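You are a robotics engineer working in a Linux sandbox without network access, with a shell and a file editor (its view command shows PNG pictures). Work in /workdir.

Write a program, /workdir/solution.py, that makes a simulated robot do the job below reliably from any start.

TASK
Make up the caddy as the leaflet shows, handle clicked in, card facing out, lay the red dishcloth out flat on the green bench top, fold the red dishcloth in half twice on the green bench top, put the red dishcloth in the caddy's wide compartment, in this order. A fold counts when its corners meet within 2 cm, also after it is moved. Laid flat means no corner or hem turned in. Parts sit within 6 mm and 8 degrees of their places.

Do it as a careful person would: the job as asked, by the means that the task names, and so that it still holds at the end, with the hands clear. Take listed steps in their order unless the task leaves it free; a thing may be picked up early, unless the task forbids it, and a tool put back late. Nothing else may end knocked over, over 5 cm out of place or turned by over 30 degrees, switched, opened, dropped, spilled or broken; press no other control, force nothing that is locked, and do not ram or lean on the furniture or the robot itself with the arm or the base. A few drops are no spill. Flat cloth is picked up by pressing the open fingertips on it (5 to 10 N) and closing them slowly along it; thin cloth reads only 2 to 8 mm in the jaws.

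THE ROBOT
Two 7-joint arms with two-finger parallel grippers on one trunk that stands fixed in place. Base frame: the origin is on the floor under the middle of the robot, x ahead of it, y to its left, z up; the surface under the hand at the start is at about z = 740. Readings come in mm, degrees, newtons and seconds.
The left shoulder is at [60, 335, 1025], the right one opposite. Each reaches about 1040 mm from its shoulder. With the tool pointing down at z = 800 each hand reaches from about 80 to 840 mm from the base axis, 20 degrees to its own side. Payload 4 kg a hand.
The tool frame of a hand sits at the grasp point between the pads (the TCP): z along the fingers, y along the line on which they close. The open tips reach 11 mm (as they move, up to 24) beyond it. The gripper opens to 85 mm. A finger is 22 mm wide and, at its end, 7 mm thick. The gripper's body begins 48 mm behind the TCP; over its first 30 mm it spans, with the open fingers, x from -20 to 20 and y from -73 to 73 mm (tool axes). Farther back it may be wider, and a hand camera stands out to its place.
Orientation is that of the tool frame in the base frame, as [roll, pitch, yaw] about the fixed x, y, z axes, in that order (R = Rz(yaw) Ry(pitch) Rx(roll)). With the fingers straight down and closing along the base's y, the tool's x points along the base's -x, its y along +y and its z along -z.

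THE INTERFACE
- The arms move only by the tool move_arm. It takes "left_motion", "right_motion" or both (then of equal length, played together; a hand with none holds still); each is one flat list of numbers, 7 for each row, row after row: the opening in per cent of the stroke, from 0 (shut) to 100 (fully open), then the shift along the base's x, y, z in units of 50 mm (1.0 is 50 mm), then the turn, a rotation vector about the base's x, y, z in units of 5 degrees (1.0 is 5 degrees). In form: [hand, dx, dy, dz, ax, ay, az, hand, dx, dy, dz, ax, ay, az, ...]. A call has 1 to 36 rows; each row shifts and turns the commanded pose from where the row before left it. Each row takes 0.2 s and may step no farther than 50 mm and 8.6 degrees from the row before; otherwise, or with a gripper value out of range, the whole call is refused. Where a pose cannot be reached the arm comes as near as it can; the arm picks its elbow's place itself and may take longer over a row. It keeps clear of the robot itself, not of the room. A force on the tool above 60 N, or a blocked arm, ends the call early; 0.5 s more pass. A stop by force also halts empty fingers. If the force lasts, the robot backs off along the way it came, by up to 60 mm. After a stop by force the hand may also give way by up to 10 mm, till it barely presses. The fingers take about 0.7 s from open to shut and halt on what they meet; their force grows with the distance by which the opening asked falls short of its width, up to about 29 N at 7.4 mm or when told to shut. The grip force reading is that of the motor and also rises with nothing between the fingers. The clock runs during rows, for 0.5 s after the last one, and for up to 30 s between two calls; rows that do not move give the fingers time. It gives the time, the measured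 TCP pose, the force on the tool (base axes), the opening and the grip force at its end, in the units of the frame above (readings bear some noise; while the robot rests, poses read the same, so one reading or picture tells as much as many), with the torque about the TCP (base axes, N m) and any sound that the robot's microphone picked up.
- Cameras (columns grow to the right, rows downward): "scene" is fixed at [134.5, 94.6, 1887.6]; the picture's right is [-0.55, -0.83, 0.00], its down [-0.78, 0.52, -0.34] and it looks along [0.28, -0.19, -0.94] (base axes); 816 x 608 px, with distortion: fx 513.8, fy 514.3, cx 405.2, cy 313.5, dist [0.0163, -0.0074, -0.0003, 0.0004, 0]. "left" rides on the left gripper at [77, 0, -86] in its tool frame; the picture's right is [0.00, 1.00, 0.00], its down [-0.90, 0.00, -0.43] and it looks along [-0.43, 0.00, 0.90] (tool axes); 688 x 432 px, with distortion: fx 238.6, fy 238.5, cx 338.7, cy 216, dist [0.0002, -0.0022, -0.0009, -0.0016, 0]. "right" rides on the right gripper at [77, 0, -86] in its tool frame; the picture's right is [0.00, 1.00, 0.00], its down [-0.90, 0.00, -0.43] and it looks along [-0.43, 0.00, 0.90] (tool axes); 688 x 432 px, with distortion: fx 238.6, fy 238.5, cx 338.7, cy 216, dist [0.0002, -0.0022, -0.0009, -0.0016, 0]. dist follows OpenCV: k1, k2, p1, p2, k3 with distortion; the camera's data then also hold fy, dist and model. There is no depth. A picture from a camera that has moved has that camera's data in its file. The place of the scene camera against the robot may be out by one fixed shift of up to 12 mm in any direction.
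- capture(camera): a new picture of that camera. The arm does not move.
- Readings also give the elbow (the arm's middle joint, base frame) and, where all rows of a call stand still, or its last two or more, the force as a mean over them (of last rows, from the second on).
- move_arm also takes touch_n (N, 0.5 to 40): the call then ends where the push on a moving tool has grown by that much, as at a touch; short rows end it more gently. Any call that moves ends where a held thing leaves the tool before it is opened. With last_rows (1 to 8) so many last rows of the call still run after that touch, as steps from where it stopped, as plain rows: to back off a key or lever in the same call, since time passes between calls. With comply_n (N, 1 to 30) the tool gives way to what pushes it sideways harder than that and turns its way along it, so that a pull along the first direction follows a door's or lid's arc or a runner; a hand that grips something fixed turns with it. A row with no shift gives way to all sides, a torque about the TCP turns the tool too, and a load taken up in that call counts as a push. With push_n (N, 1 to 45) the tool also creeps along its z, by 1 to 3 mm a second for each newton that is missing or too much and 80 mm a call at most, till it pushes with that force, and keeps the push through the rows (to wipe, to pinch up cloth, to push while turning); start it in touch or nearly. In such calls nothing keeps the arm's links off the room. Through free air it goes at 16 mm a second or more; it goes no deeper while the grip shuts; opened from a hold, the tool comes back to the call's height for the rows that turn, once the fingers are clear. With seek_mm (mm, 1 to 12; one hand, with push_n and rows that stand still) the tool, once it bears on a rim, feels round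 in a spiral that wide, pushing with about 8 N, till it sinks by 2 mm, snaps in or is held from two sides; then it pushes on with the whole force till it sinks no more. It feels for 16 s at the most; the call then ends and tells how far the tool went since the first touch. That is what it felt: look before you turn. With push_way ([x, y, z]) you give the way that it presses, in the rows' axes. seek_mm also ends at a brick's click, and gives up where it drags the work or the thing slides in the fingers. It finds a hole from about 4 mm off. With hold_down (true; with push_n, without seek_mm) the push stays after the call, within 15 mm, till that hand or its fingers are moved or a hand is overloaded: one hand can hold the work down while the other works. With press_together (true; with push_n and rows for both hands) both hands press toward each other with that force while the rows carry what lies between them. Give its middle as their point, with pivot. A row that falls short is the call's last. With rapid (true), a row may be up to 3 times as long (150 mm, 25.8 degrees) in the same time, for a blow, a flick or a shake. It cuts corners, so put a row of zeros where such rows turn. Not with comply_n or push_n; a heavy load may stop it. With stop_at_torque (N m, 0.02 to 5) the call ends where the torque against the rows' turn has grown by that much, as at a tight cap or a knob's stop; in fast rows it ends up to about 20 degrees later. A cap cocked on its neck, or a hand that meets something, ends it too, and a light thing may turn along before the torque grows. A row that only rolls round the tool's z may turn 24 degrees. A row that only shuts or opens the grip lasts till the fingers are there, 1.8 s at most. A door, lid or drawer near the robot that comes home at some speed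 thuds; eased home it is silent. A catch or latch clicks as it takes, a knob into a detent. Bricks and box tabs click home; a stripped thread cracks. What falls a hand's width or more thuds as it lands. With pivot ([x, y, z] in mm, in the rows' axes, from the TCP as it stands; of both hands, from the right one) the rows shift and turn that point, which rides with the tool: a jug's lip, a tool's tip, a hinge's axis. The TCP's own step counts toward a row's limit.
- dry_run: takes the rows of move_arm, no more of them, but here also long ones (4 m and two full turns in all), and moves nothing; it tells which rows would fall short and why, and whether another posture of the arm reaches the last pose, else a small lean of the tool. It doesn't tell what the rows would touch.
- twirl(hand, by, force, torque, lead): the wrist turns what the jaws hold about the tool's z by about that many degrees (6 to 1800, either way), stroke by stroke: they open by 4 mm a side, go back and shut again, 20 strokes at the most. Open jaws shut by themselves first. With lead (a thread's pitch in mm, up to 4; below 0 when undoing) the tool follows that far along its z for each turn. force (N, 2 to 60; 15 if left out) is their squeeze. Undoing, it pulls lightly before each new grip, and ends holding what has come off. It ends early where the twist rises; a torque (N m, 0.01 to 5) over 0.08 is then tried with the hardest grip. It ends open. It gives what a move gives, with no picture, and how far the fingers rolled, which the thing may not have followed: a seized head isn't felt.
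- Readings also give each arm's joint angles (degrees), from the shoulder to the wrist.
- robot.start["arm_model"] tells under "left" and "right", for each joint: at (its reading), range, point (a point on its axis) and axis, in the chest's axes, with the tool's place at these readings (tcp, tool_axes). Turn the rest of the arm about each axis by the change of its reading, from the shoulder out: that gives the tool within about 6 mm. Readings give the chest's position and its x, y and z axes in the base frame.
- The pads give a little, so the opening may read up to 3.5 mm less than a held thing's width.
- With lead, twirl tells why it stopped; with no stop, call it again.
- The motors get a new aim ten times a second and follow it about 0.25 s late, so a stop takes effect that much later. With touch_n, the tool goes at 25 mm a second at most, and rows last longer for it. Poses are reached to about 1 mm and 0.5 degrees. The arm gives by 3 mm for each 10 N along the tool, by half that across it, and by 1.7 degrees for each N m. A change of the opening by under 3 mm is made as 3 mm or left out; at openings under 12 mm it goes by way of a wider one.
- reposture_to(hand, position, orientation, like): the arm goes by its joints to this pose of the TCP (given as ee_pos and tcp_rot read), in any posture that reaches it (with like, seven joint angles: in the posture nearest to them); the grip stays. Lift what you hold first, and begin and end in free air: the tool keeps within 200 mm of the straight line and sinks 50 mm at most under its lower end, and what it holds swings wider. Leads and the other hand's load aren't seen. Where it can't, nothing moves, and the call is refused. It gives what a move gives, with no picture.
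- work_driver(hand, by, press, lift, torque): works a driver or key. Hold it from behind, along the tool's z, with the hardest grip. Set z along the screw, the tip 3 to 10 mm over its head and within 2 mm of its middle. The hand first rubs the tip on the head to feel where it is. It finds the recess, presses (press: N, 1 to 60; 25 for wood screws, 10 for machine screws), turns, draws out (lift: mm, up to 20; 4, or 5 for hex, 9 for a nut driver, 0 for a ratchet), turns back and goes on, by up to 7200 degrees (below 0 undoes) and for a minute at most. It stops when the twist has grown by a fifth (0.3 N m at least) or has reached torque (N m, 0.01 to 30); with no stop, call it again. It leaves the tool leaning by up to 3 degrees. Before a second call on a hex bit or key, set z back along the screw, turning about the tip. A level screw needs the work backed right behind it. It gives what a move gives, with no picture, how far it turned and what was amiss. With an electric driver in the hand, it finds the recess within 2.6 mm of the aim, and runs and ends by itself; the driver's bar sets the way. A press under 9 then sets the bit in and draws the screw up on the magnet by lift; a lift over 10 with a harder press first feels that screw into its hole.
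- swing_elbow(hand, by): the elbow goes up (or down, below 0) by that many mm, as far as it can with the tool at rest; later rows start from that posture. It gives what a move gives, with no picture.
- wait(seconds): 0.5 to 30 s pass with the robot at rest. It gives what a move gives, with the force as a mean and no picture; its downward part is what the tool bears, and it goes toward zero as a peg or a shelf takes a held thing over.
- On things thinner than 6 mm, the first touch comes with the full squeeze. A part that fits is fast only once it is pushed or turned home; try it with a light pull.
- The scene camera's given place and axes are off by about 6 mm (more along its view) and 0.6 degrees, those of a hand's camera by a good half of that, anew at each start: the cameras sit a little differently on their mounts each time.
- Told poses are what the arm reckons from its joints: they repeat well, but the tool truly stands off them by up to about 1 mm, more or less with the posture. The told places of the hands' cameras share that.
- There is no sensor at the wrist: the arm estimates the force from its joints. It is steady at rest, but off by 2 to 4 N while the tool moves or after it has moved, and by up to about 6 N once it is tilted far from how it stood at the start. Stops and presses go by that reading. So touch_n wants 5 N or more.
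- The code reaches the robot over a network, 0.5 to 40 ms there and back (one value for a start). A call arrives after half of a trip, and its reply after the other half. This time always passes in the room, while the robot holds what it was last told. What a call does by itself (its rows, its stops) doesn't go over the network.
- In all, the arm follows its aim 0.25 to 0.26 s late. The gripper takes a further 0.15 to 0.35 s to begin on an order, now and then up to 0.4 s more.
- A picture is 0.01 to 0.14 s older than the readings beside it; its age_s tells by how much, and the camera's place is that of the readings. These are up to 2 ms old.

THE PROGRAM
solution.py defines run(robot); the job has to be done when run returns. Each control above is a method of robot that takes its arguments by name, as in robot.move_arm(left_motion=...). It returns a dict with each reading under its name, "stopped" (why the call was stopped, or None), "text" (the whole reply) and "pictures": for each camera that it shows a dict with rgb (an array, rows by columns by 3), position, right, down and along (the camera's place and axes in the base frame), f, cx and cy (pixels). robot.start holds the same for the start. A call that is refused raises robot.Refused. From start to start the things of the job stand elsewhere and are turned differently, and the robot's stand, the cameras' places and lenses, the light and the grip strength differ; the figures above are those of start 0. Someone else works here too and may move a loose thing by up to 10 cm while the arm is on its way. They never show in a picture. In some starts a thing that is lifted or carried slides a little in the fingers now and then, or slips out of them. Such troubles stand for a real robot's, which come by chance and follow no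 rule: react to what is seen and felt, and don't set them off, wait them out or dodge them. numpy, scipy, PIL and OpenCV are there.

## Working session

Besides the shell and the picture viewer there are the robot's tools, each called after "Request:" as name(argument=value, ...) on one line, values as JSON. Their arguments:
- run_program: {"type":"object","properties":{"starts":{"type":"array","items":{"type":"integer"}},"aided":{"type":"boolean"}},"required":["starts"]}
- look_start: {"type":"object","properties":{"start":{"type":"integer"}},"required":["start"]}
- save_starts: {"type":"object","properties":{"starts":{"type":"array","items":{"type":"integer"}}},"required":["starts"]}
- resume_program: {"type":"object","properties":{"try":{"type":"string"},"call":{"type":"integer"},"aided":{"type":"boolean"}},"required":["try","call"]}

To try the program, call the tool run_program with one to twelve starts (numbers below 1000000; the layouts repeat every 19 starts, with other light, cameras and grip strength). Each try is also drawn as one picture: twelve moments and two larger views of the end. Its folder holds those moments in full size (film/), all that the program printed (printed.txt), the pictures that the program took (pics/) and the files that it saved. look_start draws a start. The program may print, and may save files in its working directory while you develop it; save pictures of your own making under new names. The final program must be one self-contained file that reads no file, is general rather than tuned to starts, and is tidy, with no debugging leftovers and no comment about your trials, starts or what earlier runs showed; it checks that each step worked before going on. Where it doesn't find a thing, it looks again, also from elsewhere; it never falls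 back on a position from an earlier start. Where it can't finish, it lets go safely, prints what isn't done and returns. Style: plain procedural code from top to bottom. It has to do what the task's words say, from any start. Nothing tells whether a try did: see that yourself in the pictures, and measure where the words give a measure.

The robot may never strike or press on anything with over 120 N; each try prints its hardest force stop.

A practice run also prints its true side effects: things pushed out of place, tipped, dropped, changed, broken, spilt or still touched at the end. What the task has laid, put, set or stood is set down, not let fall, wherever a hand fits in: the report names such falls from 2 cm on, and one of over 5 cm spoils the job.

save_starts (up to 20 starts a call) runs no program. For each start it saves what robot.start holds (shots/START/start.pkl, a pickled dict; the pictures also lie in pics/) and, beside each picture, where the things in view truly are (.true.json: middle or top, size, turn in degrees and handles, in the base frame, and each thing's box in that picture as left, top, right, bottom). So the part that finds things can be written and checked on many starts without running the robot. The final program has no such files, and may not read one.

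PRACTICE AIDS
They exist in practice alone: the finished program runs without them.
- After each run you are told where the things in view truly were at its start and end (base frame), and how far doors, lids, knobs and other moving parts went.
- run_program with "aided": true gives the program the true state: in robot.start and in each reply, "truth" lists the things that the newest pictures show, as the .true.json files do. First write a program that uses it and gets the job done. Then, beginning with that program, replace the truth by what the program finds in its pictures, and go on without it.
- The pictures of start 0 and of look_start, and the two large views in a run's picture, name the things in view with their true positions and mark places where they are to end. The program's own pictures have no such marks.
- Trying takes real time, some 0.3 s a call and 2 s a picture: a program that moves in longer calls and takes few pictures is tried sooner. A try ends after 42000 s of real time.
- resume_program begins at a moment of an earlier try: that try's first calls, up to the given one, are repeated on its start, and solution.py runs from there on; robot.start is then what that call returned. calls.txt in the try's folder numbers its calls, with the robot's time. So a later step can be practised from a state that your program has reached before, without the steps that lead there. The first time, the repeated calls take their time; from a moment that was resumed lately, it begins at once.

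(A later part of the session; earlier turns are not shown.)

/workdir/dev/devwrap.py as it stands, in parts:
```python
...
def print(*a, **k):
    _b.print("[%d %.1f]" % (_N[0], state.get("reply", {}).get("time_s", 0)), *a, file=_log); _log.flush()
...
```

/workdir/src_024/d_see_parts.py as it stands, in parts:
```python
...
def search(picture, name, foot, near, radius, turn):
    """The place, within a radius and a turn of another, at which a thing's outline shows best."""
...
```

Request:
run_program(starts=[0,1,2,3,5,6,8,10,12,14,16,18], aided=true)

```text
start 0: the program ran to its end; ended at 313 s after 142 calls; force stops 0; side effects: none; picture: runs/026_start0/film.png
truly, at the start (base frame, mm): teal caddy middle [429.0, -233.0, 760.0], turned -129.0 degrees; white caddy insert middle [435.0, 285.0, 771.0], turned -4.0 degrees; dish gel bottle middle [341.0, 364.0, 810.0], turned -94.0 degrees; scouring powder tub middle [336.0, 293.0, 796.0], turned -94.0 degrees; pot brush middle [330.0, 221.0, 790.0], turned -94.0 degrees; combo price card middle [273.0, 348.0, 773.0], turned -94.0 degrees; green scouring pad middle [263.0, 236.0, 771.0], turned -94.0 degrees; teal caddy handle middle [500.0, 280.0, 811.0], turned -4.0 degrees; red dishcloth middle [490.0, -12.0, 760.0], its own corners [[465.0, 60.0, 741.0], [405.0, -28.0, 786.0], [488.0, -119.0, 772.0], [592.0, 7.0, 741.0]], 28% lying open; green bench top top [620.0, -35.0, 740.0], turned 90.0 degrees; caddy's wide compartment top [389.0, -264.0, 744.0], turned -129.0 degrees; caddy parts tray middle [386.0, 289.0, 755.0], turned -94.0 degrees; caddy leaflet middle [772.0, -89.0, 873.0], turned -80.0 degrees; yellow t-shirt middle [748.0, 360.0, 772.0], its own corners (two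 of the hem, then the upper outer ends) [[669.0, 355.0, 741.0], [741.0, 363.0, 741.0], [797.0, 261.0, 741.0], [693.0, 437.0, 741.0]], the middle of its top edge [832.0, 337.0, 745.0], 20% lying open
truly, at the end (base frame, mm): teal caddy middle [389.0, -207.0, 760.0], turned 0.0 degrees; white caddy insert middle [444.0, 293.0, 771.0], turned 0.0 degrees; dish gel bottle middle [345.0, 367.0, 810.0], turned -90.0 degrees; scouring powder tub middle [344.0, 295.0, 796.0], turned -90.0 degrees; pot brush middle [344.0, 223.0, 790.0], turned -90.0 degrees; combo price card middle [277.0, 345.0, 773.0], turned -89.0 degrees; green scouring pad middle [276.0, 233.0, 771.0], turned -90.0 degrees; teal caddy handle middle [510.0, 298.0, 811.0], turned 1.0 degrees; red dishcloth middle [433.0, -199.0, 754.0], its own corners [[380.0, -189.0, 745.0], [377.0, -289.0, 745.0], [439.0, -312.0, 745.0], [417.0, -178.0, 745.0]], 29% lying open; green bench top top [620.0, -35.0, 740.0], turned 90.0 degrees; caddy's wide compartment top [439.0, -219.0, 744.0], turned 0.0 degrees; caddy leaflet middle [772.0, -89.0, 873.0], turned -80.0 degrees

start 1: the program ran to its end; ended at 304 s after 151 calls; force stops 0; side effects: none; picture: runs/026_start1/film.png
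truly, at the start (base frame, mm): teal caddy middle [415.0, -329.0, 760.0], turned -100.0 degrees; white caddy insert middle [430.0, 270.0, 771.0], turned 0.0 degrees; dish gel bottle middle [329.0, 342.0, 810.0], turned -90.0 degrees; scouring powder tub middle [330.0, 270.0, 796.0], turned -90.0 degrees; pot brush middle [330.0, 198.0, 790.0], turned -90.0 degrees; combo price card middle [262.0, 320.0, 773.0], turned -90.0 degrees; green scouring pad middle [262.0, 208.0, 771.0], turned -90.0 degrees; teal caddy handle middle [495.0, 271.0, 811.0], turned 0.0 degrees; red dishcloth middle [467.0, 36.0, 757.0], its own corners [[432.0, 108.0, 742.0], [371.0, -2.0, 750.0], [437.0, -30.0, 765.0], [591.0, 84.0, 741.0]], 32% lying open; green bench top top [620.0, -35.0, 740.0], turned 90.0 degrees; caddy's wide compartment top [395.0, -377.0, 744.0], turned -100.0 degrees; caddy leaflet middle [739.0, -46.0, 873.0], turned -105.0 degrees; caddy parts tray middle [380.0, 270.0, 755.0], turned -90.0 degrees
truly, at the end (base frame, mm): teal caddy middle [388.0, -448.0, 760.0], turned 0.0 degrees; white caddy insert middle [430.0, 270.0, 771.0], turned 0.0 degrees; dish gel bottle middle [329.0, 342.0, 810.0], turned -90.0 degrees; scouring powder tub middle [330.0, 270.0, 796.0], turned -90.0 degrees; pot brush middle [330.0, 198.0, 790.0], turned -90.0 degrees; combo price card middle [262.0, 320.0, 773.0], turned -90.0 degrees; green scouring pad middle [262.0, 213.0, 771.0], turned -90.0 degrees; teal caddy handle middle [495.0, 271.0, 811.0], turned 0.0 degrees; red dishcloth middle [404.0, 54.0, 743.0], its own corners [[553.0, -12.0, 741.0], [261.0, -13.0, 741.0], [256.0, -16.0, 743.0], [537.0, -15.0, 743.0]], 51% lying open; green bench top top [620.0, -35.0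, 740.0], turned 90.0 degrees; caddy's wide compartment top [438.0, -460.0, 744.0], turned 0.0 degrees; caddy parts tray middle [380.0, 270.0, 755.0], turned -90.0 degrees; caddy leaflet middle [739.0, -46.0, 873.0], turned -105.0 degrees; yellow t-shirt middle [748.0, 360.0, 772.0], its own corners (two of the hem, then the upper outer ends) [[669.0, 355.0, 741.0], [741.0, 363.0, 741.0], [797.0, 261.0, 741.0], [693.0, 437.0, 741.0]], the middle of its top edge [832.0, 337.0, 745.0], 20% lying open
EXC ~~^^^^^^^^^^^^^^^^^^^^^^^^^^^^^^^^^^
  File "solution.py", line 204, in move
    return move_both({hand: poses}, **options)
  File "solution.py", line 191, in move_both
    raise Setback(f"the {hand} arm did not get where it was sent")
<run_path>.Setback: the right arm did not get where it was sent

start 2: the program ran to its end; ended at 145 s after 65 calls; force stops 0; side effects: dishcloth is still touched; picture: runs/026_start2/film.png
truly, at the start (base frame, mm): teal caddy middle [476.0, -231.0, 760.0], turned 64.0 degrees; white caddy insert middle [504.0, 369.0, 771.0], turned -7.0 degrees; dish gel bottle middle [414.0, 452.0, 810.0], turned -97.0 degrees; scouring powder tub middle [405.0, 381.0, 796.0], turned -97.0 degrees; pot brush middle [396.0, 309.0, 790.0], turned -97.0 degrees; combo price card middle [344.0, 439.0, 773.0], turned -97.0 degrees; green scouring pad middle [330.0, 327.0, 771.0], turned -97.0 degrees; teal caddy handle middle [569.0, 361.0, 811.0], turned -7.0 degrees; red dishcloth middle [535.0, 90.0, 758.0], its own corners [[517.0, 162.0, 742.0], [449.0, 34.0, 742.0], [506.0, 12.0, 761.0], [630.0, 117.0, 741.0]], 27% lying open; green bench top top [670.0, 65.0, 740.0], turned 90.0 degrees; caddy's wide compartment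 top [509.0, -191.0, 744.0], turned 64.0 degrees; caddy parts tray middle [455.0, 375.0, 755.0], turned -97.0 degrees
truly, at the end (base frame, mm): teal caddy middle [439.0, -398.0, 760.0], turned 0.0 degrees; white caddy insert middle [504.0, 369.0, 771.0], turned -7.0 degrees; dish gel bottle middle [414.0, 452.0, 810.0], turned -97.0 degrees; scouring powder tub middle [405.0, 381.0, 796.0], turned -97.0 degrees; pot brush middle [396.0, 309.0, 790.0], turned -97.0 degrees; combo price card middle [344.0, 439.0, 773.0], turned -97.0 degrees; green scouring pad middle [330.0, 327.0, 771.0], turned -97.0 degrees; teal caddy handle middle [569.0, 361.0, 811.0], turned -7.0 degrees; red dishcloth middle [452.0, 115.0, 774.0], its own corners [[379.0, 48.0, 741.0], [429.0, -46.0, 750.0], [581.0, 191.0, 741.0], [445.0, 202.0, 790.0]], 38% lying open; green bench top top [670.0, 65.0, 740.0], turned 90.0 degrees; caddy's wide compartment top [489.0, -409.0, 744.0], turned 0.0 degrees; caddy parts tray middle [455.0, 375.0, 755.0], turned -97.0 degrees; caddy leaflet middle [844.0, 75.0, 873.0], turned -96.0 degrees; yellow t-shirt middle [798.0, 460.0, 772.0], its own corners (two of the hem, then the upper outer ends) [[719.0, 455.0, 741.0], [791.0, 463.0, 741.0], [847.0, 361.0, 741.0], [743.0, 537.0, 741.0]], the middle of its top edge [882.0, 437.0, 745.0], 20% lying open
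EXC ~~^^^^^^^^^^^^^^^^^^^^^^^^^^^^^^^^^^
  File "solution.py", line 204, in move
    return move_both({hand: poses}, **options)
  File "solution.py", line 191, in move_both
    raise Setback(f"the {hand} arm did not get where it was sent")
<run_path>.Setback: the right arm did not get where it was sent

start 3: the program ran to its end; ended at 420 s after 189 calls; force stops 0; side effects: none; picture: runs/026_start3/film.png
truly, at the start (base frame, mm): teal caddy middle [438.0, -163.0, 760.0], turned 178.0 degrees; white caddy insert middle [450.0, 404.0, 771.0], turned 3.0 degrees; dish gel bottle middle [347.0, 471.0, 810.0], turned -87.0 degrees; scouring powder tub middle [351.0, 399.0, 796.0], turned -87.0 degrees; pot brush middle [354.0, 327.0, 790.0], turned -87.0 degrees; combo price card middle [281.0, 446.0, 773.0], turned -87.0 degrees; green scouring pad middle [286.0, 334.0, 771.0], turned -87.0 degrees; teal caddy handle middle [515.0, 408.0, 811.0], turned 3.0 degrees; red dishcloth middle [417.0, 52.0, 758.0], its own corners [[378.0, 103.0, 741.0], [349.0, -29.0, 742.0], [440.0, -38.0, 787.0], [492.0, 121.0, 741.0]], 34% lying open; green bench top top [620.0, 65.0, 740.0], turned 90.0 degrees; caddy's wide compartment top [388.0, -150.0, 744.0], turned 178.0 degrees; caddy parts tray middle [400.0, 402.0, 755.0], turned -87.0 degrees; caddy leaflet middle [773.0, 38.0, 873.0], turned -102.0 degrees
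truly, at the end (base frame, mm): teal caddy middle [388.0, -169.0, 760.0], turned 0.0 degrees; white caddy insert middle [450.0, 404.0, 771.0], turned 3.0 degrees; dish gel bottle middle [347.0, 471.0, 810.0], turned -87.0 degrees; scouring powder tub middle [351.0, 399.0, 796.0], turned -87.0 degrees; pot brush middle [354.0, 327.0, 790.0], turned -87.0 degrees; combo price card middle [281.0, 446.0, 773.0], turned -87.0 degrees; green scouring pad middle [286.0, 334.0, 771.0], turned -87.0 degrees; teal caddy handle middle [515.0, 408.0, 811.0], turned 3.0 degrees; red dishcloth middle [441.0, -186.0, 748.0], its own corners [[370.0, -262.0, 746.0], [373.0, -262.0, 749.0], [384.0, -258.0, 745.0], [389.0, -238.0, 748.0]], 26% lying open; green bench top top [620.0, 65.0, 740.0], turned 90.0 degrees; caddy's wide compartment top [438.0, -179.0, 744.0], turned 0.0 degrees; trial toilet cleaner bottle middle [595.0, -844.0, 815.0], turned -70.0 degrees; caddy leaflet middle [773.0, 38.0, 873.0], turned -102.0 degrees

start 5: the program ran to its end; ended at 415 s after 193 calls; force stops 0; side effects: dishcloth is still touched; picture: runs/026_start5/film.png
truly, at the start (base frame, mm): teal caddy middle [413.0, -153.0, 760.0], turned 89.0 degrees; white caddy insert middle [446.0, 411.0, 771.0], turned 11.0 degrees; dish gel bottle middle [334.0, 462.0, 810.0], turned -79.0 degrees; scouring powder tub middle [347.0, 392.0, 796.0], turned -79.0 degrees; pot brush middle [361.0, 321.0, 790.0], turned -79.0 degrees; combo price card middle [272.0, 428.0, 773.0], turned -79.0 degrees; green scouring pad middle [293.0, 318.0, 771.0], turned -79.0 degrees; teal caddy handle middle [509.0, 423.0, 811.0], turned 11.0 degrees; red dishcloth middle [446.0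, 72.0, 761.0], its own corners [[406.0, 126.0, 741.0], [374.0, 4.0, 766.0], [418.0, -4.0, 782.0], [532.0, 109.0, 741.0]], 28% lying open; green bench top top [620.0, 65.0, 740.0], turned 90.0 degrees; caddy's wide compartment top [426.0, -103.0, 744.0], turned 89.0 degrees; caddy leaflet middle [743.0, 17.0, 873.0], turned -107.0 degrees; caddy parts tray middle [396.0, 401.0, 755.0], turned -79.0 degrees
truly, at the end (base frame, mm): teal caddy middle [392.0, -393.0, 760.0], turned 0.0 degrees; white caddy insert middle [446.0, 411.0, 771.0], turned 11.0 degrees; dish gel bottle middle [334.0, 462.0, 810.0], turned -79.0 degrees; scouring powder tub middle [347.0, 392.0, 796.0], turned -79.0 degrees; pot brush middle [361.0, 321.0, 790.0], turned -79.0 degrees; combo price card middle [272.0, 428.0, 773.0], turned -79.0 degrees; green scouring pad middle [293.0, 318.0, 771.0], turned -79.0 degrees; teal caddy handle middle [509.0, 423.0, 811.0], turned 11.0 degrees; red dishcloth middle [436.0, 6.0, 744.0], its own corners [[296.0, -143.0, 741.0], [582.0, -123.0, 742.0], [578.0, 131.0, 741.0], [318.0, 118.0, 741.0]], 91% lying open; green bench top top [620.0, 65.0, 740.0], turned 90.0 degrees; caddy's wide compartment top [442.0, -404.0, 744.0], turned 0.0 degrees; caddy leaflet middle [756.0, 16.0, 873.0], turned -104.0 degrees; caddy parts tray middle [396.0, 401.0, 755.0], turned -79.0 degrees
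EXC old_cloth
    fold_first(cloth)
    ~~~~~~~~~~^^^^^^^
  File "solution.py", line 1332, in fold_first
    pinch(spots)
    ~~~~~^^^^^^^
  File "solution.py", line 1075, in pinch
    raise Slipped("the fingers get no hold of the dishcloth")
<run_path>.Slipped: the fingers get no hold of the dishcloth

start 6: the program ran to its end; ended at 404 s after 180 calls; force stops 0; side effects: none; picture: runs/026_start6/film.png
truly, at the start (base frame, mm): teal caddy middle [437.0, -378.0, 760.0], turned -128.0 degrees; white caddy insert middle [452.0, 388.0, 771.0], turned -4.0 degrees; dish gel bottle middle [357.0, 467.0, 810.0], turned -94.0 degrees; scouring powder tub middle [352.0, 395.0, 796.0], turned -94.0 degrees; pot brush middle [347.0, 323.0, 790.0], turned -94.0 degrees; combo price card middle [289.0, 450.0, 773.0], turned -94.0 degrees; green scouring pad middle [280.0, 338.0, 771.0], turned -94.0 degrees; teal caddy handle middle [517.0, 383.0, 811.0], turned -4.0 degrees; red dishcloth middle [434.0, 63.0, 759.0], its own corners [[385.0, 143.0, 741.0], [371.0, 28.0, 756.0], [403.0, -5.0, 752.0], [533.0, 85.0, 741.0]], 27% lying open; green bench top top [620.0, 65.0, 740.0], turned 90.0 degrees; caddy's wide compartment top [397.0, -410.0, 744.0], turned -128.0 degrees; caddy leaflet middle [694.0, 124.0, 873.0], turned -89.0 degrees; caddy parts tray middle [402.0, 391.0, 755.0], turned -94.0 degrees
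truly, at the end (base frame, mm): teal caddy middle [390.0, -170.0, 760.0], turned 1.0 degrees; white caddy insert middle [452.0, 388.0, 771.0], turned -4.0 degrees; dish gel bottle middle [357.0, 467.0, 810.0], turned -94.0 degrees; scouring powder tub middle [352.0, 395.0, 796.0], turned -94.0 degrees; pot brush middle [347.0, 323.0, 790.0], turned -94.0 degrees; combo price card middle [289.0, 450.0, 773.0], turned -94.0 degrees; green scouring pad middle [280.0, 338.0, 771.0], turned -94.0 degrees; teal caddy handle middle [517.0, 383.0, 811.0], turned -4.0 degrees; red dishcloth middle [433.0, -171.0, 752.0], its own corners [[403.0, -202.0, 745.0], [375.0, -182.0, 745.0], [371.0, -251.0, 745.0], [374.0, -244.0, 745.0]], 27% lying open; green bench top top [620.0, 65.0, 740.0], turned 90.0 degrees; caddy's wide compartment top [440.0, -181.0, 744.0], turned 1.0 degrees; caddy leaflet middle [694.0, 124.0, 873.0], turned -89.0 degrees

start 8: the program ran to its end; ended at 387 s after 175 calls; force stops 0; side effects: none; picture: runs/026_start8/film.png
truly, at the start (base frame, mm): teal caddy middle [556.0, -203.0, 760.0], turned -19.0 degrees; white caddy insert middle [537.0, 458.0, 771.0], turned 3.0 degrees; dish gel bottle middle [434.0, 524.0, 810.0], turned -87.0 degrees; scouring powder tub middle [437.0, 452.0, 796.0], turned -87.0 degrees; pot brush middle [441.0, 381.0, 790.0], turned -87.0 degrees; combo price card middle [368.0, 499.0, 773.0], turned -87.0 degrees; green scouring pad middle [373.0, 387.0, 771.0], turned -87.0 degrees; teal caddy handle middle [602.0, 461.0, 811.0], turned 3.0 degrees; red dishcloth middle [555.0, 116.0, 757.0], its own corners [[515.0, 171.0, 741.0], [501.0, 42.0, 747.0], [553.0, 1.0, 741.0],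 [657.0, 165.0, 741.0]], 31% lying open; green bench top top [720.0, 115.0, 740.0], turned 90.0 degrees; caddy's wide compartment top [600.0, -230.0, 744.0], turned -19.0 degrees; caddy parts tray middle [487.0, 455.0, 755.0], turned -87.0 degrees
truly, at the end (base frame, mm): teal caddy middle [489.0, -345.0, 760.0], turned 0.0 degrees; white caddy insert middle [537.0, 458.0, 771.0], turned 3.0 degrees; dish gel bottle middle [434.0, 524.0, 810.0], turned -87.0 degrees; scouring powder tub middle [437.0, 452.0, 796.0], turned -87.0 degrees; pot brush middle [441.0, 381.0, 790.0], turned -87.0 degrees; combo price card middle [368.0, 499.0, 773.0], turned -87.0 degrees; green scouring pad middle [373.0, 387.0, 771.0], turned -87.0 degrees; teal caddy handle middle [602.0, 461.0, 811.0], turned 3.0 degrees; red dishcloth middle [503.0, 63.0, 743.0], its own corners [[354.0, -3.0, 741.0], [360.0, -8.0, 744.0], [648.0, -5.0, 743.0], [648.0, -3.0, 741.0]], 51% lying open; green bench top top [720.0, 115.0, 740.0], turned 90.0 degrees; caddy's wide compartment top [539.0, -356.0, 744.0], turned 0.0 degrees; caddy leaflet middle [892.0, 124.0, 873.0], turned -83.0 degrees; caddy parts tray middle [487.0, 455.0, 755.0], turned -87.0 degrees; yellow t-shirt middle [848.0, 510.0, 772.0], its own corners (two of the hem, then the upper outer ends) [[769.0, 505.0, 741.0], [841.0, 513.0, 741.0], [897.0, 411.0, 741.0], [793.0, 587.0, 741.0]], the middle of its top edge [932.0, 487.0, 745.0], 20% lying open
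EXC ~~^^^^^^^^^^^^^^^^^^^^^^^^^^^^^^^^^^
  File "solution.py", line 204, in move
    return move_both({hand: poses}, **options)
  File "solution.py", line 191, in move_both
    raise Setback(f"the {hand} arm did not get where it was sent")
<run_path>.Setback: the right arm did not get where it was sent

start 10: the program ran to its end; ended at 471 s after 217 calls; force stops 0; side effects: none; picture: runs/026_start10/film.png
truly, at the start (base frame, mm): teal caddy middle [525.0, -181.0, 760.0], turned -88.0 degrees; white caddy insert middle [493.0, 390.0, 771.0], turned -6.0 degrees; dish gel bottle middle [401.0, 473.0, 810.0], turned -96.0 degrees; scouring powder tub middle [393.0, 401.0, 796.0], turned -96.0 degrees; pot brush middle [385.0, 329.0, 790.0], turned -96.0 degrees; combo price card middle [332.0, 458.0, 773.0], turned -96.0 degrees; green scouring pad middle [319.0, 347.0, 771.0], turned -96.0 degrees; teal caddy handle middle [557.0, 384.0, 811.0], turned -6.0 degrees; red dishcloth middle [491.0, 35.0, 760.0], its own corners [[448.0, 84.0, 741.0], [418.0, -29.0, 769.0], [491.0, -79.0, 772.0], [585.0, 81.0, 741.0]], 30% lying open; green bench top top [670.0, 65.0, 740.0], turned 90.0 degrees; caddy's wide compartment top [515.0, -232.0, 744.0], turned -88.0 degrees; caddy parts tray middle [443.0, 396.0, 755.0], turned -96.0 degrees; caddy leaflet middle [845.0, 15.0, 873.0], turned -92.0 degrees; yellow t-shirt middle [798.0, 459.0, 772.0], its own corners (two of the hem, then the upper outer ends) [[719.0, 455.0, 741.0], [791.0, 463.0, 741.0], [847.0, 361.0, 741.0], [743.0, 536.0, 741.0]], the middle of its top edge [882.0, 436.0, 745.0], 20% lying open
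truly, at the end (base frame, mm): teal caddy middle [436.0, -198.0, 760.0], turned 0.0 degrees; white caddy insert middle [493.0, 390.0, 771.0], turned -6.0 degrees; dish gel bottle middle [401.0, 473.0, 810.0], turned -96.0 degrees; scouring powder tub middle [393.0, 401.0, 796.0], turned -96.0 degrees; pot brush middle [385.0, 329.0, 790.0], turned -96.0 degrees; combo price card middle [332.0, 458.0, 773.0], turned -96.0 degrees; green scouring pad middle [319.0, 347.0, 771.0], turned -96.0 degrees; teal caddy handle middle [557.0, 384.0, 811.0], turned -6.0 degrees; red dishcloth middle [487.0, -193.0, 752.0], its own corners [[414.0, -296.0, 745.0], [420.0, -285.0, 745.0], [430.0, -205.0, 745.0], [435.0, -183.0, 763.0]], 32% lying open; green bench top top [670.0, 65.0, 740.0], turned 90.0 degrees; caddy's wide compartment top [486.0, -209.0, 744.0], turned 0.0 degrees

start 12: the program ran to its end; ended at 323 s after 150 calls; force stops 0; side effects: none; picture: runs/026_start12/film.png
truly, at the start (base frame, mm): teal caddy middle [444.0, -85.0, 760.0], turned 73.0 degrees; white caddy insert middle [439.0, 502.0, 771.0], turned 6.0 degrees; dish gel bottle middle [332.0, 563.0, 810.0], turned -84.0 degrees; scouring powder tub middle [340.0, 492.0, 796.0], turned -84.0 degrees; pot brush middle [347.0, 420.0, 790.0], turned -84.0 degrees; combo price card middle [268.0, 535.0, 773.0], turned -84.0 degrees; green scouring pad middle [278.0, 423.0, 771.0], turned -84.0 degrees; teal caddy handle middle [504.0, 509.0, 811.0], turned 6.0 degrees; red dishcloth middle [528.0, 168.0, 758.0], its own corners [[497.0, 221.0, 741.0], [464.0, 87.0, 745.0], [496.0, 63.0, 766.0], [634.0, 224.0, 741.0]], 32% lying open; green bench top top [620.0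, 165.0, 740.0], turned 90.0 degrees; caddy's wide compartment top [470.0, -40.0, 744.0], turned 73.0 degrees; caddy leaflet middle [784.0, 92.0, 873.0], turned -94.0 degrees; caddy parts tray middle [389.0, 497.0, 755.0], turned -84.0 degrees
truly, at the end (base frame, mm): teal caddy middle [389.0, -173.0, 760.0], turned 0.0 degrees; white caddy insert middle [439.0, 502.0, 771.0], turned 6.0 degrees; dish gel bottle middle [332.0, 563.0, 810.0], turned -84.0 degrees; scouring powder tub middle [340.0, 492.0, 796.0], turned -84.0 degrees; pot brush middle [347.0, 420.0, 790.0], turned -84.0 degrees; combo price card middle [268.0, 535.0, 773.0], turned -84.0 degrees; green scouring pad middle [278.0, 423.0, 771.0], turned -84.0 degrees; teal caddy handle middle [504.0, 509.0, 811.0], turned 6.0 degrees; red dishcloth middle [453.0, -196.0, 748.0], its own corners [[388.0, -276.0, 747.0], [390.0, -275.0, 749.0], [401.0, -268.0, 745.0], [386.0, -264.0, 745.0]], 27% lying open; green bench top top [620.0, 165.0, 740.0], turned 90.0 degrees; caddy's wide compartment top [439.0, -185.0, 744.0], turned 0.0 degrees; trial disinfectant bottle middle [510.0, -755.0, 806.0], turned 40.0 degrees

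start 14: the program ran to its end; ended at 368 s after 164 calls; force stops 0; side effects: none; picture: runs/026_start14/film.png
truly, at the start (base frame, mm): teal caddy middle [471.0, -188.0, 760.0], turned 79.0 degrees; white caddy insert middle [448.0, 383.0, 771.0], turned 1.0 degrees; dish gel bottle middle [346.0, 453.0, 810.0], turned -89.0 degrees; scouring powder tub middle [348.0, 381.0, 796.0], turned -89.0 degrees; pot brush middle [349.0, 309.0, 790.0], turned -89.0 degrees; combo price card middle [279.0, 429.0, 773.0], turned -89.0 degrees; green scouring pad middle [281.0, 317.0, 771.0], turned -89.0 degrees; teal caddy handle middle [513.0, 385.0, 811.0], turned 1.0 degrees; red dishcloth middle [473.0, 61.0, 757.0], its own corners [[427.0, 140.0, 741.0], [391.0, -12.0, 743.0], [466.0, -30.0, 784.0], [556.0, 111.0, 741.0]], 32% lying open; green bench top top [620.0, 65.0, 740.0], turned 90.0 degrees; caddy's wide compartment top [492.0, -141.0, 744.0], turned 79.0 degrees; caddy parts tray middle [398.0, 382.0, 755.0], turned -89.0 degrees; caddy leaflet middle [789.0, 90.0, 873.0], turned -75.0 degrees
truly, at the end (base frame, mm): teal caddy middle [381.0, -163.0, 760.0], turned 0.0 degrees; white caddy insert middle [448.0, 383.0, 771.0], turned 1.0 degrees; scouring powder tub middle [348.0, 381.0, 796.0], turned -89.0 degrees; pot brush middle [349.0, 309.0, 790.0], turned -89.0 degrees; combo price card middle [279.0, 429.0, 773.0], turned -89.0 degrees; green scouring pad middle [281.0, 317.0, 771.0], turned -89.0 degrees; teal caddy handle middle [513.0, 385.0, 811.0], turned 1.0 degrees; red dishcloth middle [440.0, -184.0, 749.0], its own corners [[375.0, -254.0, 745.0], [377.0, -240.0, 748.0], [373.0, -259.0, 753.0],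 [382.0, -250.0, 745.0]], 26% lying open; green bench top top [620.0, 65.0, 740.0], turned 90.0 degrees; caddy's wide compartment top [431.0, -174.0, 744.0], turned 0.0 degrees

start 16: the program ran to its end; ended at 383 s after 167 calls; force stops 0; side effects: none; picture: runs/026_start16/film.png
truly, at the start (base frame, mm): teal caddy middle [463.0, -302.0, 760.0], turned 116.0 degrees; white caddy insert middle [448.0, 264.0, 771.0], turned -6.0 degrees; dish gel bottle middle [356.0, 346.0, 810.0], turned -96.0 degrees; scouring powder tub middle [348.0, 274.0, 796.0], turned -96.0 degrees; pot brush middle [341.0, 203.0, 790.0], turned -96.0 degrees; combo price card middle [287.0, 331.0, 773.0], turned -96.0 degrees; green scouring pad middle [274.0, 220.0, 771.0], turned -96.0 degrees; teal caddy handle middle [512.0, 257.0, 811.0], turned -6.0 degrees; red dishcloth middle [478.0, -44.0, 761.0], its own corners [[448.0, 7.0, 742.0], [398.0, -116.0, 769.0], [455.0, -143.0, 782.0], [570.0, 7.0, 741.0]], 30% lying open; green bench top top [620.0, -35.0, 740.0], turned 90.0 degrees; caddy's wide compartment top [451.0, -252.0, 744.0], turned 116.0 degrees; caddy parts tray middle [398.0, 269.0, 755.0], turned -96.0 degrees
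truly, at the end (base frame, mm): teal caddy middle [385.0, -195.0, 760.0], turned 0.0 degrees; white caddy insert middle [477.0, 256.0, 771.0], turned 2.0 degrees; dish gel bottle middle [375.0, 324.0, 810.0], turned -88.0 degrees; scouring powder tub middle [377.0, 252.0, 796.0], turned -88.0 degrees; pot brush middle [380.0, 180.0, 790.0], turned -88.0 degrees; combo price card middle [309.0, 300.0, 773.0], turned -88.0 degrees; green scouring pad middle [311.0, 188.0, 771.0], turned -88.0 degrees; teal caddy handle middle [542.0, 258.0, 811.0], turned 2.0 degrees; red dishcloth middle [444.0, -219.0, 748.0], its own corners [[379.0, -300.0, 746.0], [382.0, -299.0, 754.0], [386.0, -290.0, 745.0], [381.0, -289.0, 745.0]], 26% lying open; green bench top top [620.0, -35.0, 740.0], turned 90.0 degrees; caddy's wide compartment top [435.0, -206.0, 744.0], turned 0.0 degrees

start 18: the program ran to its end; ended at 332 s after 154 calls; force stops 0; side effects: none; picture: runs/026_start18/film.png
truly, at the start (base frame, mm): teal caddy middle [441.0, -238.0, 760.0], turned -124.0 degrees; white caddy insert middle [454.0, 391.0, 771.0], turned -1.0 degrees; dish gel bottle middle [355.0, 465.0, 810.0], turned -91.0 degrees; scouring powder tub middle [354.0, 393.0, 796.0], turned -91.0 degrees; pot brush middle [352.0, 321.0, 790.0], turned -91.0 degrees; combo price card middle [287.0, 445.0, 773.0], turned -91.0 degrees; green scouring pad middle [284.0, 333.0, 771.0], turned -91.0 degrees; teal caddy handle middle [519.0, 390.0, 811.0], turned -1.0 degrees; red dishcloth middle [473.0, 18.0, 755.0], its own corners [[418.0, 80.0, 741.0], [413.0, -44.0, 778.0], [559.0, -108.0, 741.0], [544.0, 72.0, 741.0]], 38% lying open; green bench top top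 [620.0, 65.0, 740.0], turned 90.0 degrees; caddy's wide compartment top [404.0, -273.0, 744.0], turned -124.0 degrees; caddy parts tray middle [404.0, 392.0, 755.0], turned -91.0 degrees; caddy leaflet middle [777.0, 26.0, 873.0], turned -85.0 degrees
truly, at the end (base frame, mm): teal caddy middle [387.0, -167.0, 760.0], turned 0.0 degrees; white caddy insert middle [454.0, 391.0, 771.0], turned -1.0 degrees; dish gel bottle middle [355.0, 465.0, 810.0], turned -91.0 degrees; scouring powder tub middle [354.0, 393.0, 796.0], turned -91.0 degrees; pot brush middle [352.0, 321.0, 790.0], turned -91.0 degrees; combo price card middle [287.0, 445.0, 773.0], turned -91.0 degrees; green scouring pad middle [284.0, 333.0, 771.0], turned -91.0 degrees; teal caddy handle middle [519.0, 390.0, 811.0], turned -1.0 degrees; red dishcloth middle [443.0, -189.0, 749.0], its own corners [[371.0, -261.0, 746.0], [378.0, -259.0, 749.0], [392.0, -268.0, 745.0], [376.0, -256.0, 745.0]], 27% lying open; green bench top top [620.0, 65.0, 740.0], turned 90.0 degrees; caddy's wide compartment top [437.0, -178.0, 744.0], turned 0.0 degrees; trial disinfectant bottle middle [510.0, -855.0, 806.0], turned 40.0 degrees; trial toilet cleaner bottle middle [595.0, -844.0, 815.0], turned -70.0 degrees; caddy leaflet middle [777.0, 26.0, 873.0], turned -85.0 degrees
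```

```bash
cd /workdir; cat > dev/sm.py <<'E'
"""one line per cloth round: sm.py RUNPREFIX"""
import sys,glob,re
for d in sorted(glob.glob('/workdir/runs/%s_start*'%sys.argv[1]),key=lambda d:int(d.split('start')[1])):
    o=[]; last=None
    L=open(d+'/log.txt').read().split('\n')
    for l in L:
        m=re.match(r'\[(\d+) ([\d.]+)\] +(.*)',l)
        if not m: continue
        n,t,s=m.groups()
        if s.startswith('see:'): last=(n,s.split()[2],s.split()[-1])
        elif s.startswith('flat?'): o.append('|%s %s/%s'%last)
        elif s.startswith('hem '): o.append('H'+re.search(r'len (\d+)',s).group(1)+('-' if '[-1' in s[-10:] else '+'))
        elif s.startswith('pinch'): o.append('('+','.join(re.findall(r'\]\), ([\d.]+), arr',s))+')')
        elif s.startswith(('trail','smooth','second','dry','FLAT','STOWED','ONE')): o.append(s.split()[0])
        elif s.startswith(('SETBACK','FOLD','STOP')): o.append(s[:42])
    print(d.split('/')[-1][9:],t,' '.join(o),L[-3][:90] if 'Traceback' in ''.join(L) else '')
E
python dev/sm.py 026
```

```text
0 312.7 |54 0.36/0.32 H223+ (3.8,4.8) |71 0.65/0.63 H260- (2.9,2.9) |87 1.04/1.0 FLAT (3.2,2.6) FOLD1 True (3.8,3.2) FOLD2 False (4.5,2.9) STOWED 
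1 303.6 |66 0.35/0.32 H199+ (4.8,1.9) |85 0.67/0.64 H260- (1.6,2.9) (2.4) |107 0.61/0.55 H223+ (4.5,2.4) |124 0.92/0.88 H260- (3.2,2.9) |140 1.03/0.98 FLAT (2.9,2.9) <run_path>.Setback: the right arm did not get where it was sent
2 144.9 |54 0.30/0.27 H217+ trail (3.8) second SETBACK the right arm did not get where it STOP stopped in row 6 (right hand): the ar <run_path>.Setback: the right arm did not get where it was sent
3 419.7 |55 0.38/0.35 H214+ (6.3,4.4) |74 0.95/0.91 H260- (2.3,2.7) |90 1.01/0.97 smooth |99 1.03/0.98 H260+ (2.3,2.7) |118 0.97/0.92 H260- (2.7,2.7) |134 1.04/0.98 FLAT (2.7,2.7) FOLD1 True (4.8,4.0) FOLD2 True (3.6,6.1) STOWED 
5 414.7 |54 0.32/0.3 H258+ (3.4,9.1) |73 1.02/0.97 smooth |84 0.95/0.88 H260- (4.2,4.2) |100 1.03/0.98 smooth |111 1.03/0.98 H260+ (3.4,2.7) |127 1.03/0.97 smooth smooth |140 1.03/0.98 H260+ (2.3,2.3) |156 1.04/0.99 smooth |163 1.04/0.99 H260+ (4.2,4.6) FLAT (2.3,0.0) (0.0) (1.1) STOP stopped in row 2 (right hand): the he <run_path>.Slipped: the fingers get no hold of the dishcloth
6 403.8 |44 0.30/0.27 H220+ trail (3.6) second (2.8) |67 0.55/0.53 H216- (2.4,3.6) |83 0.78/0.74 H260+ (2.4,8.0) |99 1.00/0.95 smooth |109 0.95/0.9 H260- (3.6,2.4) |125 1.05/0.99 FLAT (2.8,2.4) FOLD1 True (4.0,3.2) FOLD2 True (3.2,4.0) STOWED 
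8 386.9 |55 0.34/0.31 H223+ (6.7,6.4) |72 0.87/0.81 H245+ (2.3,6.4) |89 1.01/0.97 smooth |99 1.03/0.98 H260- (2.3,6.4) |115 1.01/0.96 H257+ (2.3,6.4) |131 1.02/0.97 H260+ (5.2,6.4) |147 1.02/0.97 H260- (4.9,3.5) STOP stopped in row 3 (right hand): the he |164 1.03/0.97 FLAT (5.5,2.3) <run_path>.Setback: the right arm did not get where it was sent
10 471.1 |54 0.41/0.39 H252+ (3.6,3.2) |71 0.98/0.93 smooth |78 0.98/0.94 H260- (2.8,2.8) |94 1.04/0.98 smooth |103 1.04/1.0 H260+ (2.8,2.8) |119 1.04/0.98 smooth |126 1.04/1.0 H260+ (2.8,2.4) |142 1.04/1.0 smooth |149 1.05/0.99 H260- (2.8,2.4) FLAT (2.8,2.4) FOLD1 False (3.2,2.4) ONE FOLD2 False (3.2,3.6) STOWED 
12 323.3 |55 0.35/0.32 H254+ (7.1,2.7) |72 0.97/0.92 smooth |79 0.98/0.93 H260- (8.8,2.4) |95 1.05/1.0 FLAT (2.7,2.4) FOLD1 True (4.8,4.1) FOLD2 True (3.2,4.4) STOWED 
14 367.5 |54 0.35/0.32 trail (2.8) second (5.9) |77 0.47/0.44 H181- (2.5,3.9) |93 0.62/0.59 H260+ (3.9,2.8) |109 1.02/0.96 FLAT (2.5,2.8) FOLD1 True (3.6,3.9) FOLD2 True (3.9,6.4) STOWED 
16 383.3 |54 0.35/0.32 H260+ (3.2,2.9) |71 0.52/0.5 H260- (2.5,3.2) |88 1.01/0.95 smooth |96 0.95/0.93 H260+ (2.9,2.9) |112 1.05/1.0 FLAT (2.5,2.5) FOLD1 True (3.6,4.0) FOLD2 True (4.0,4.3) STOWED 
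18 331.7 |54 0.43/0.39 H226+ (6.8,0.0) (2.4) |76 0.99/0.94 smooth |83 1.00/0.95 H260- (3.2,2.7) |99 1.04/0.99 FLAT (3.2,2.7) FOLD1 True (4.3,5.1) FOLD2 True (3.5,6.5) STOWED 
```

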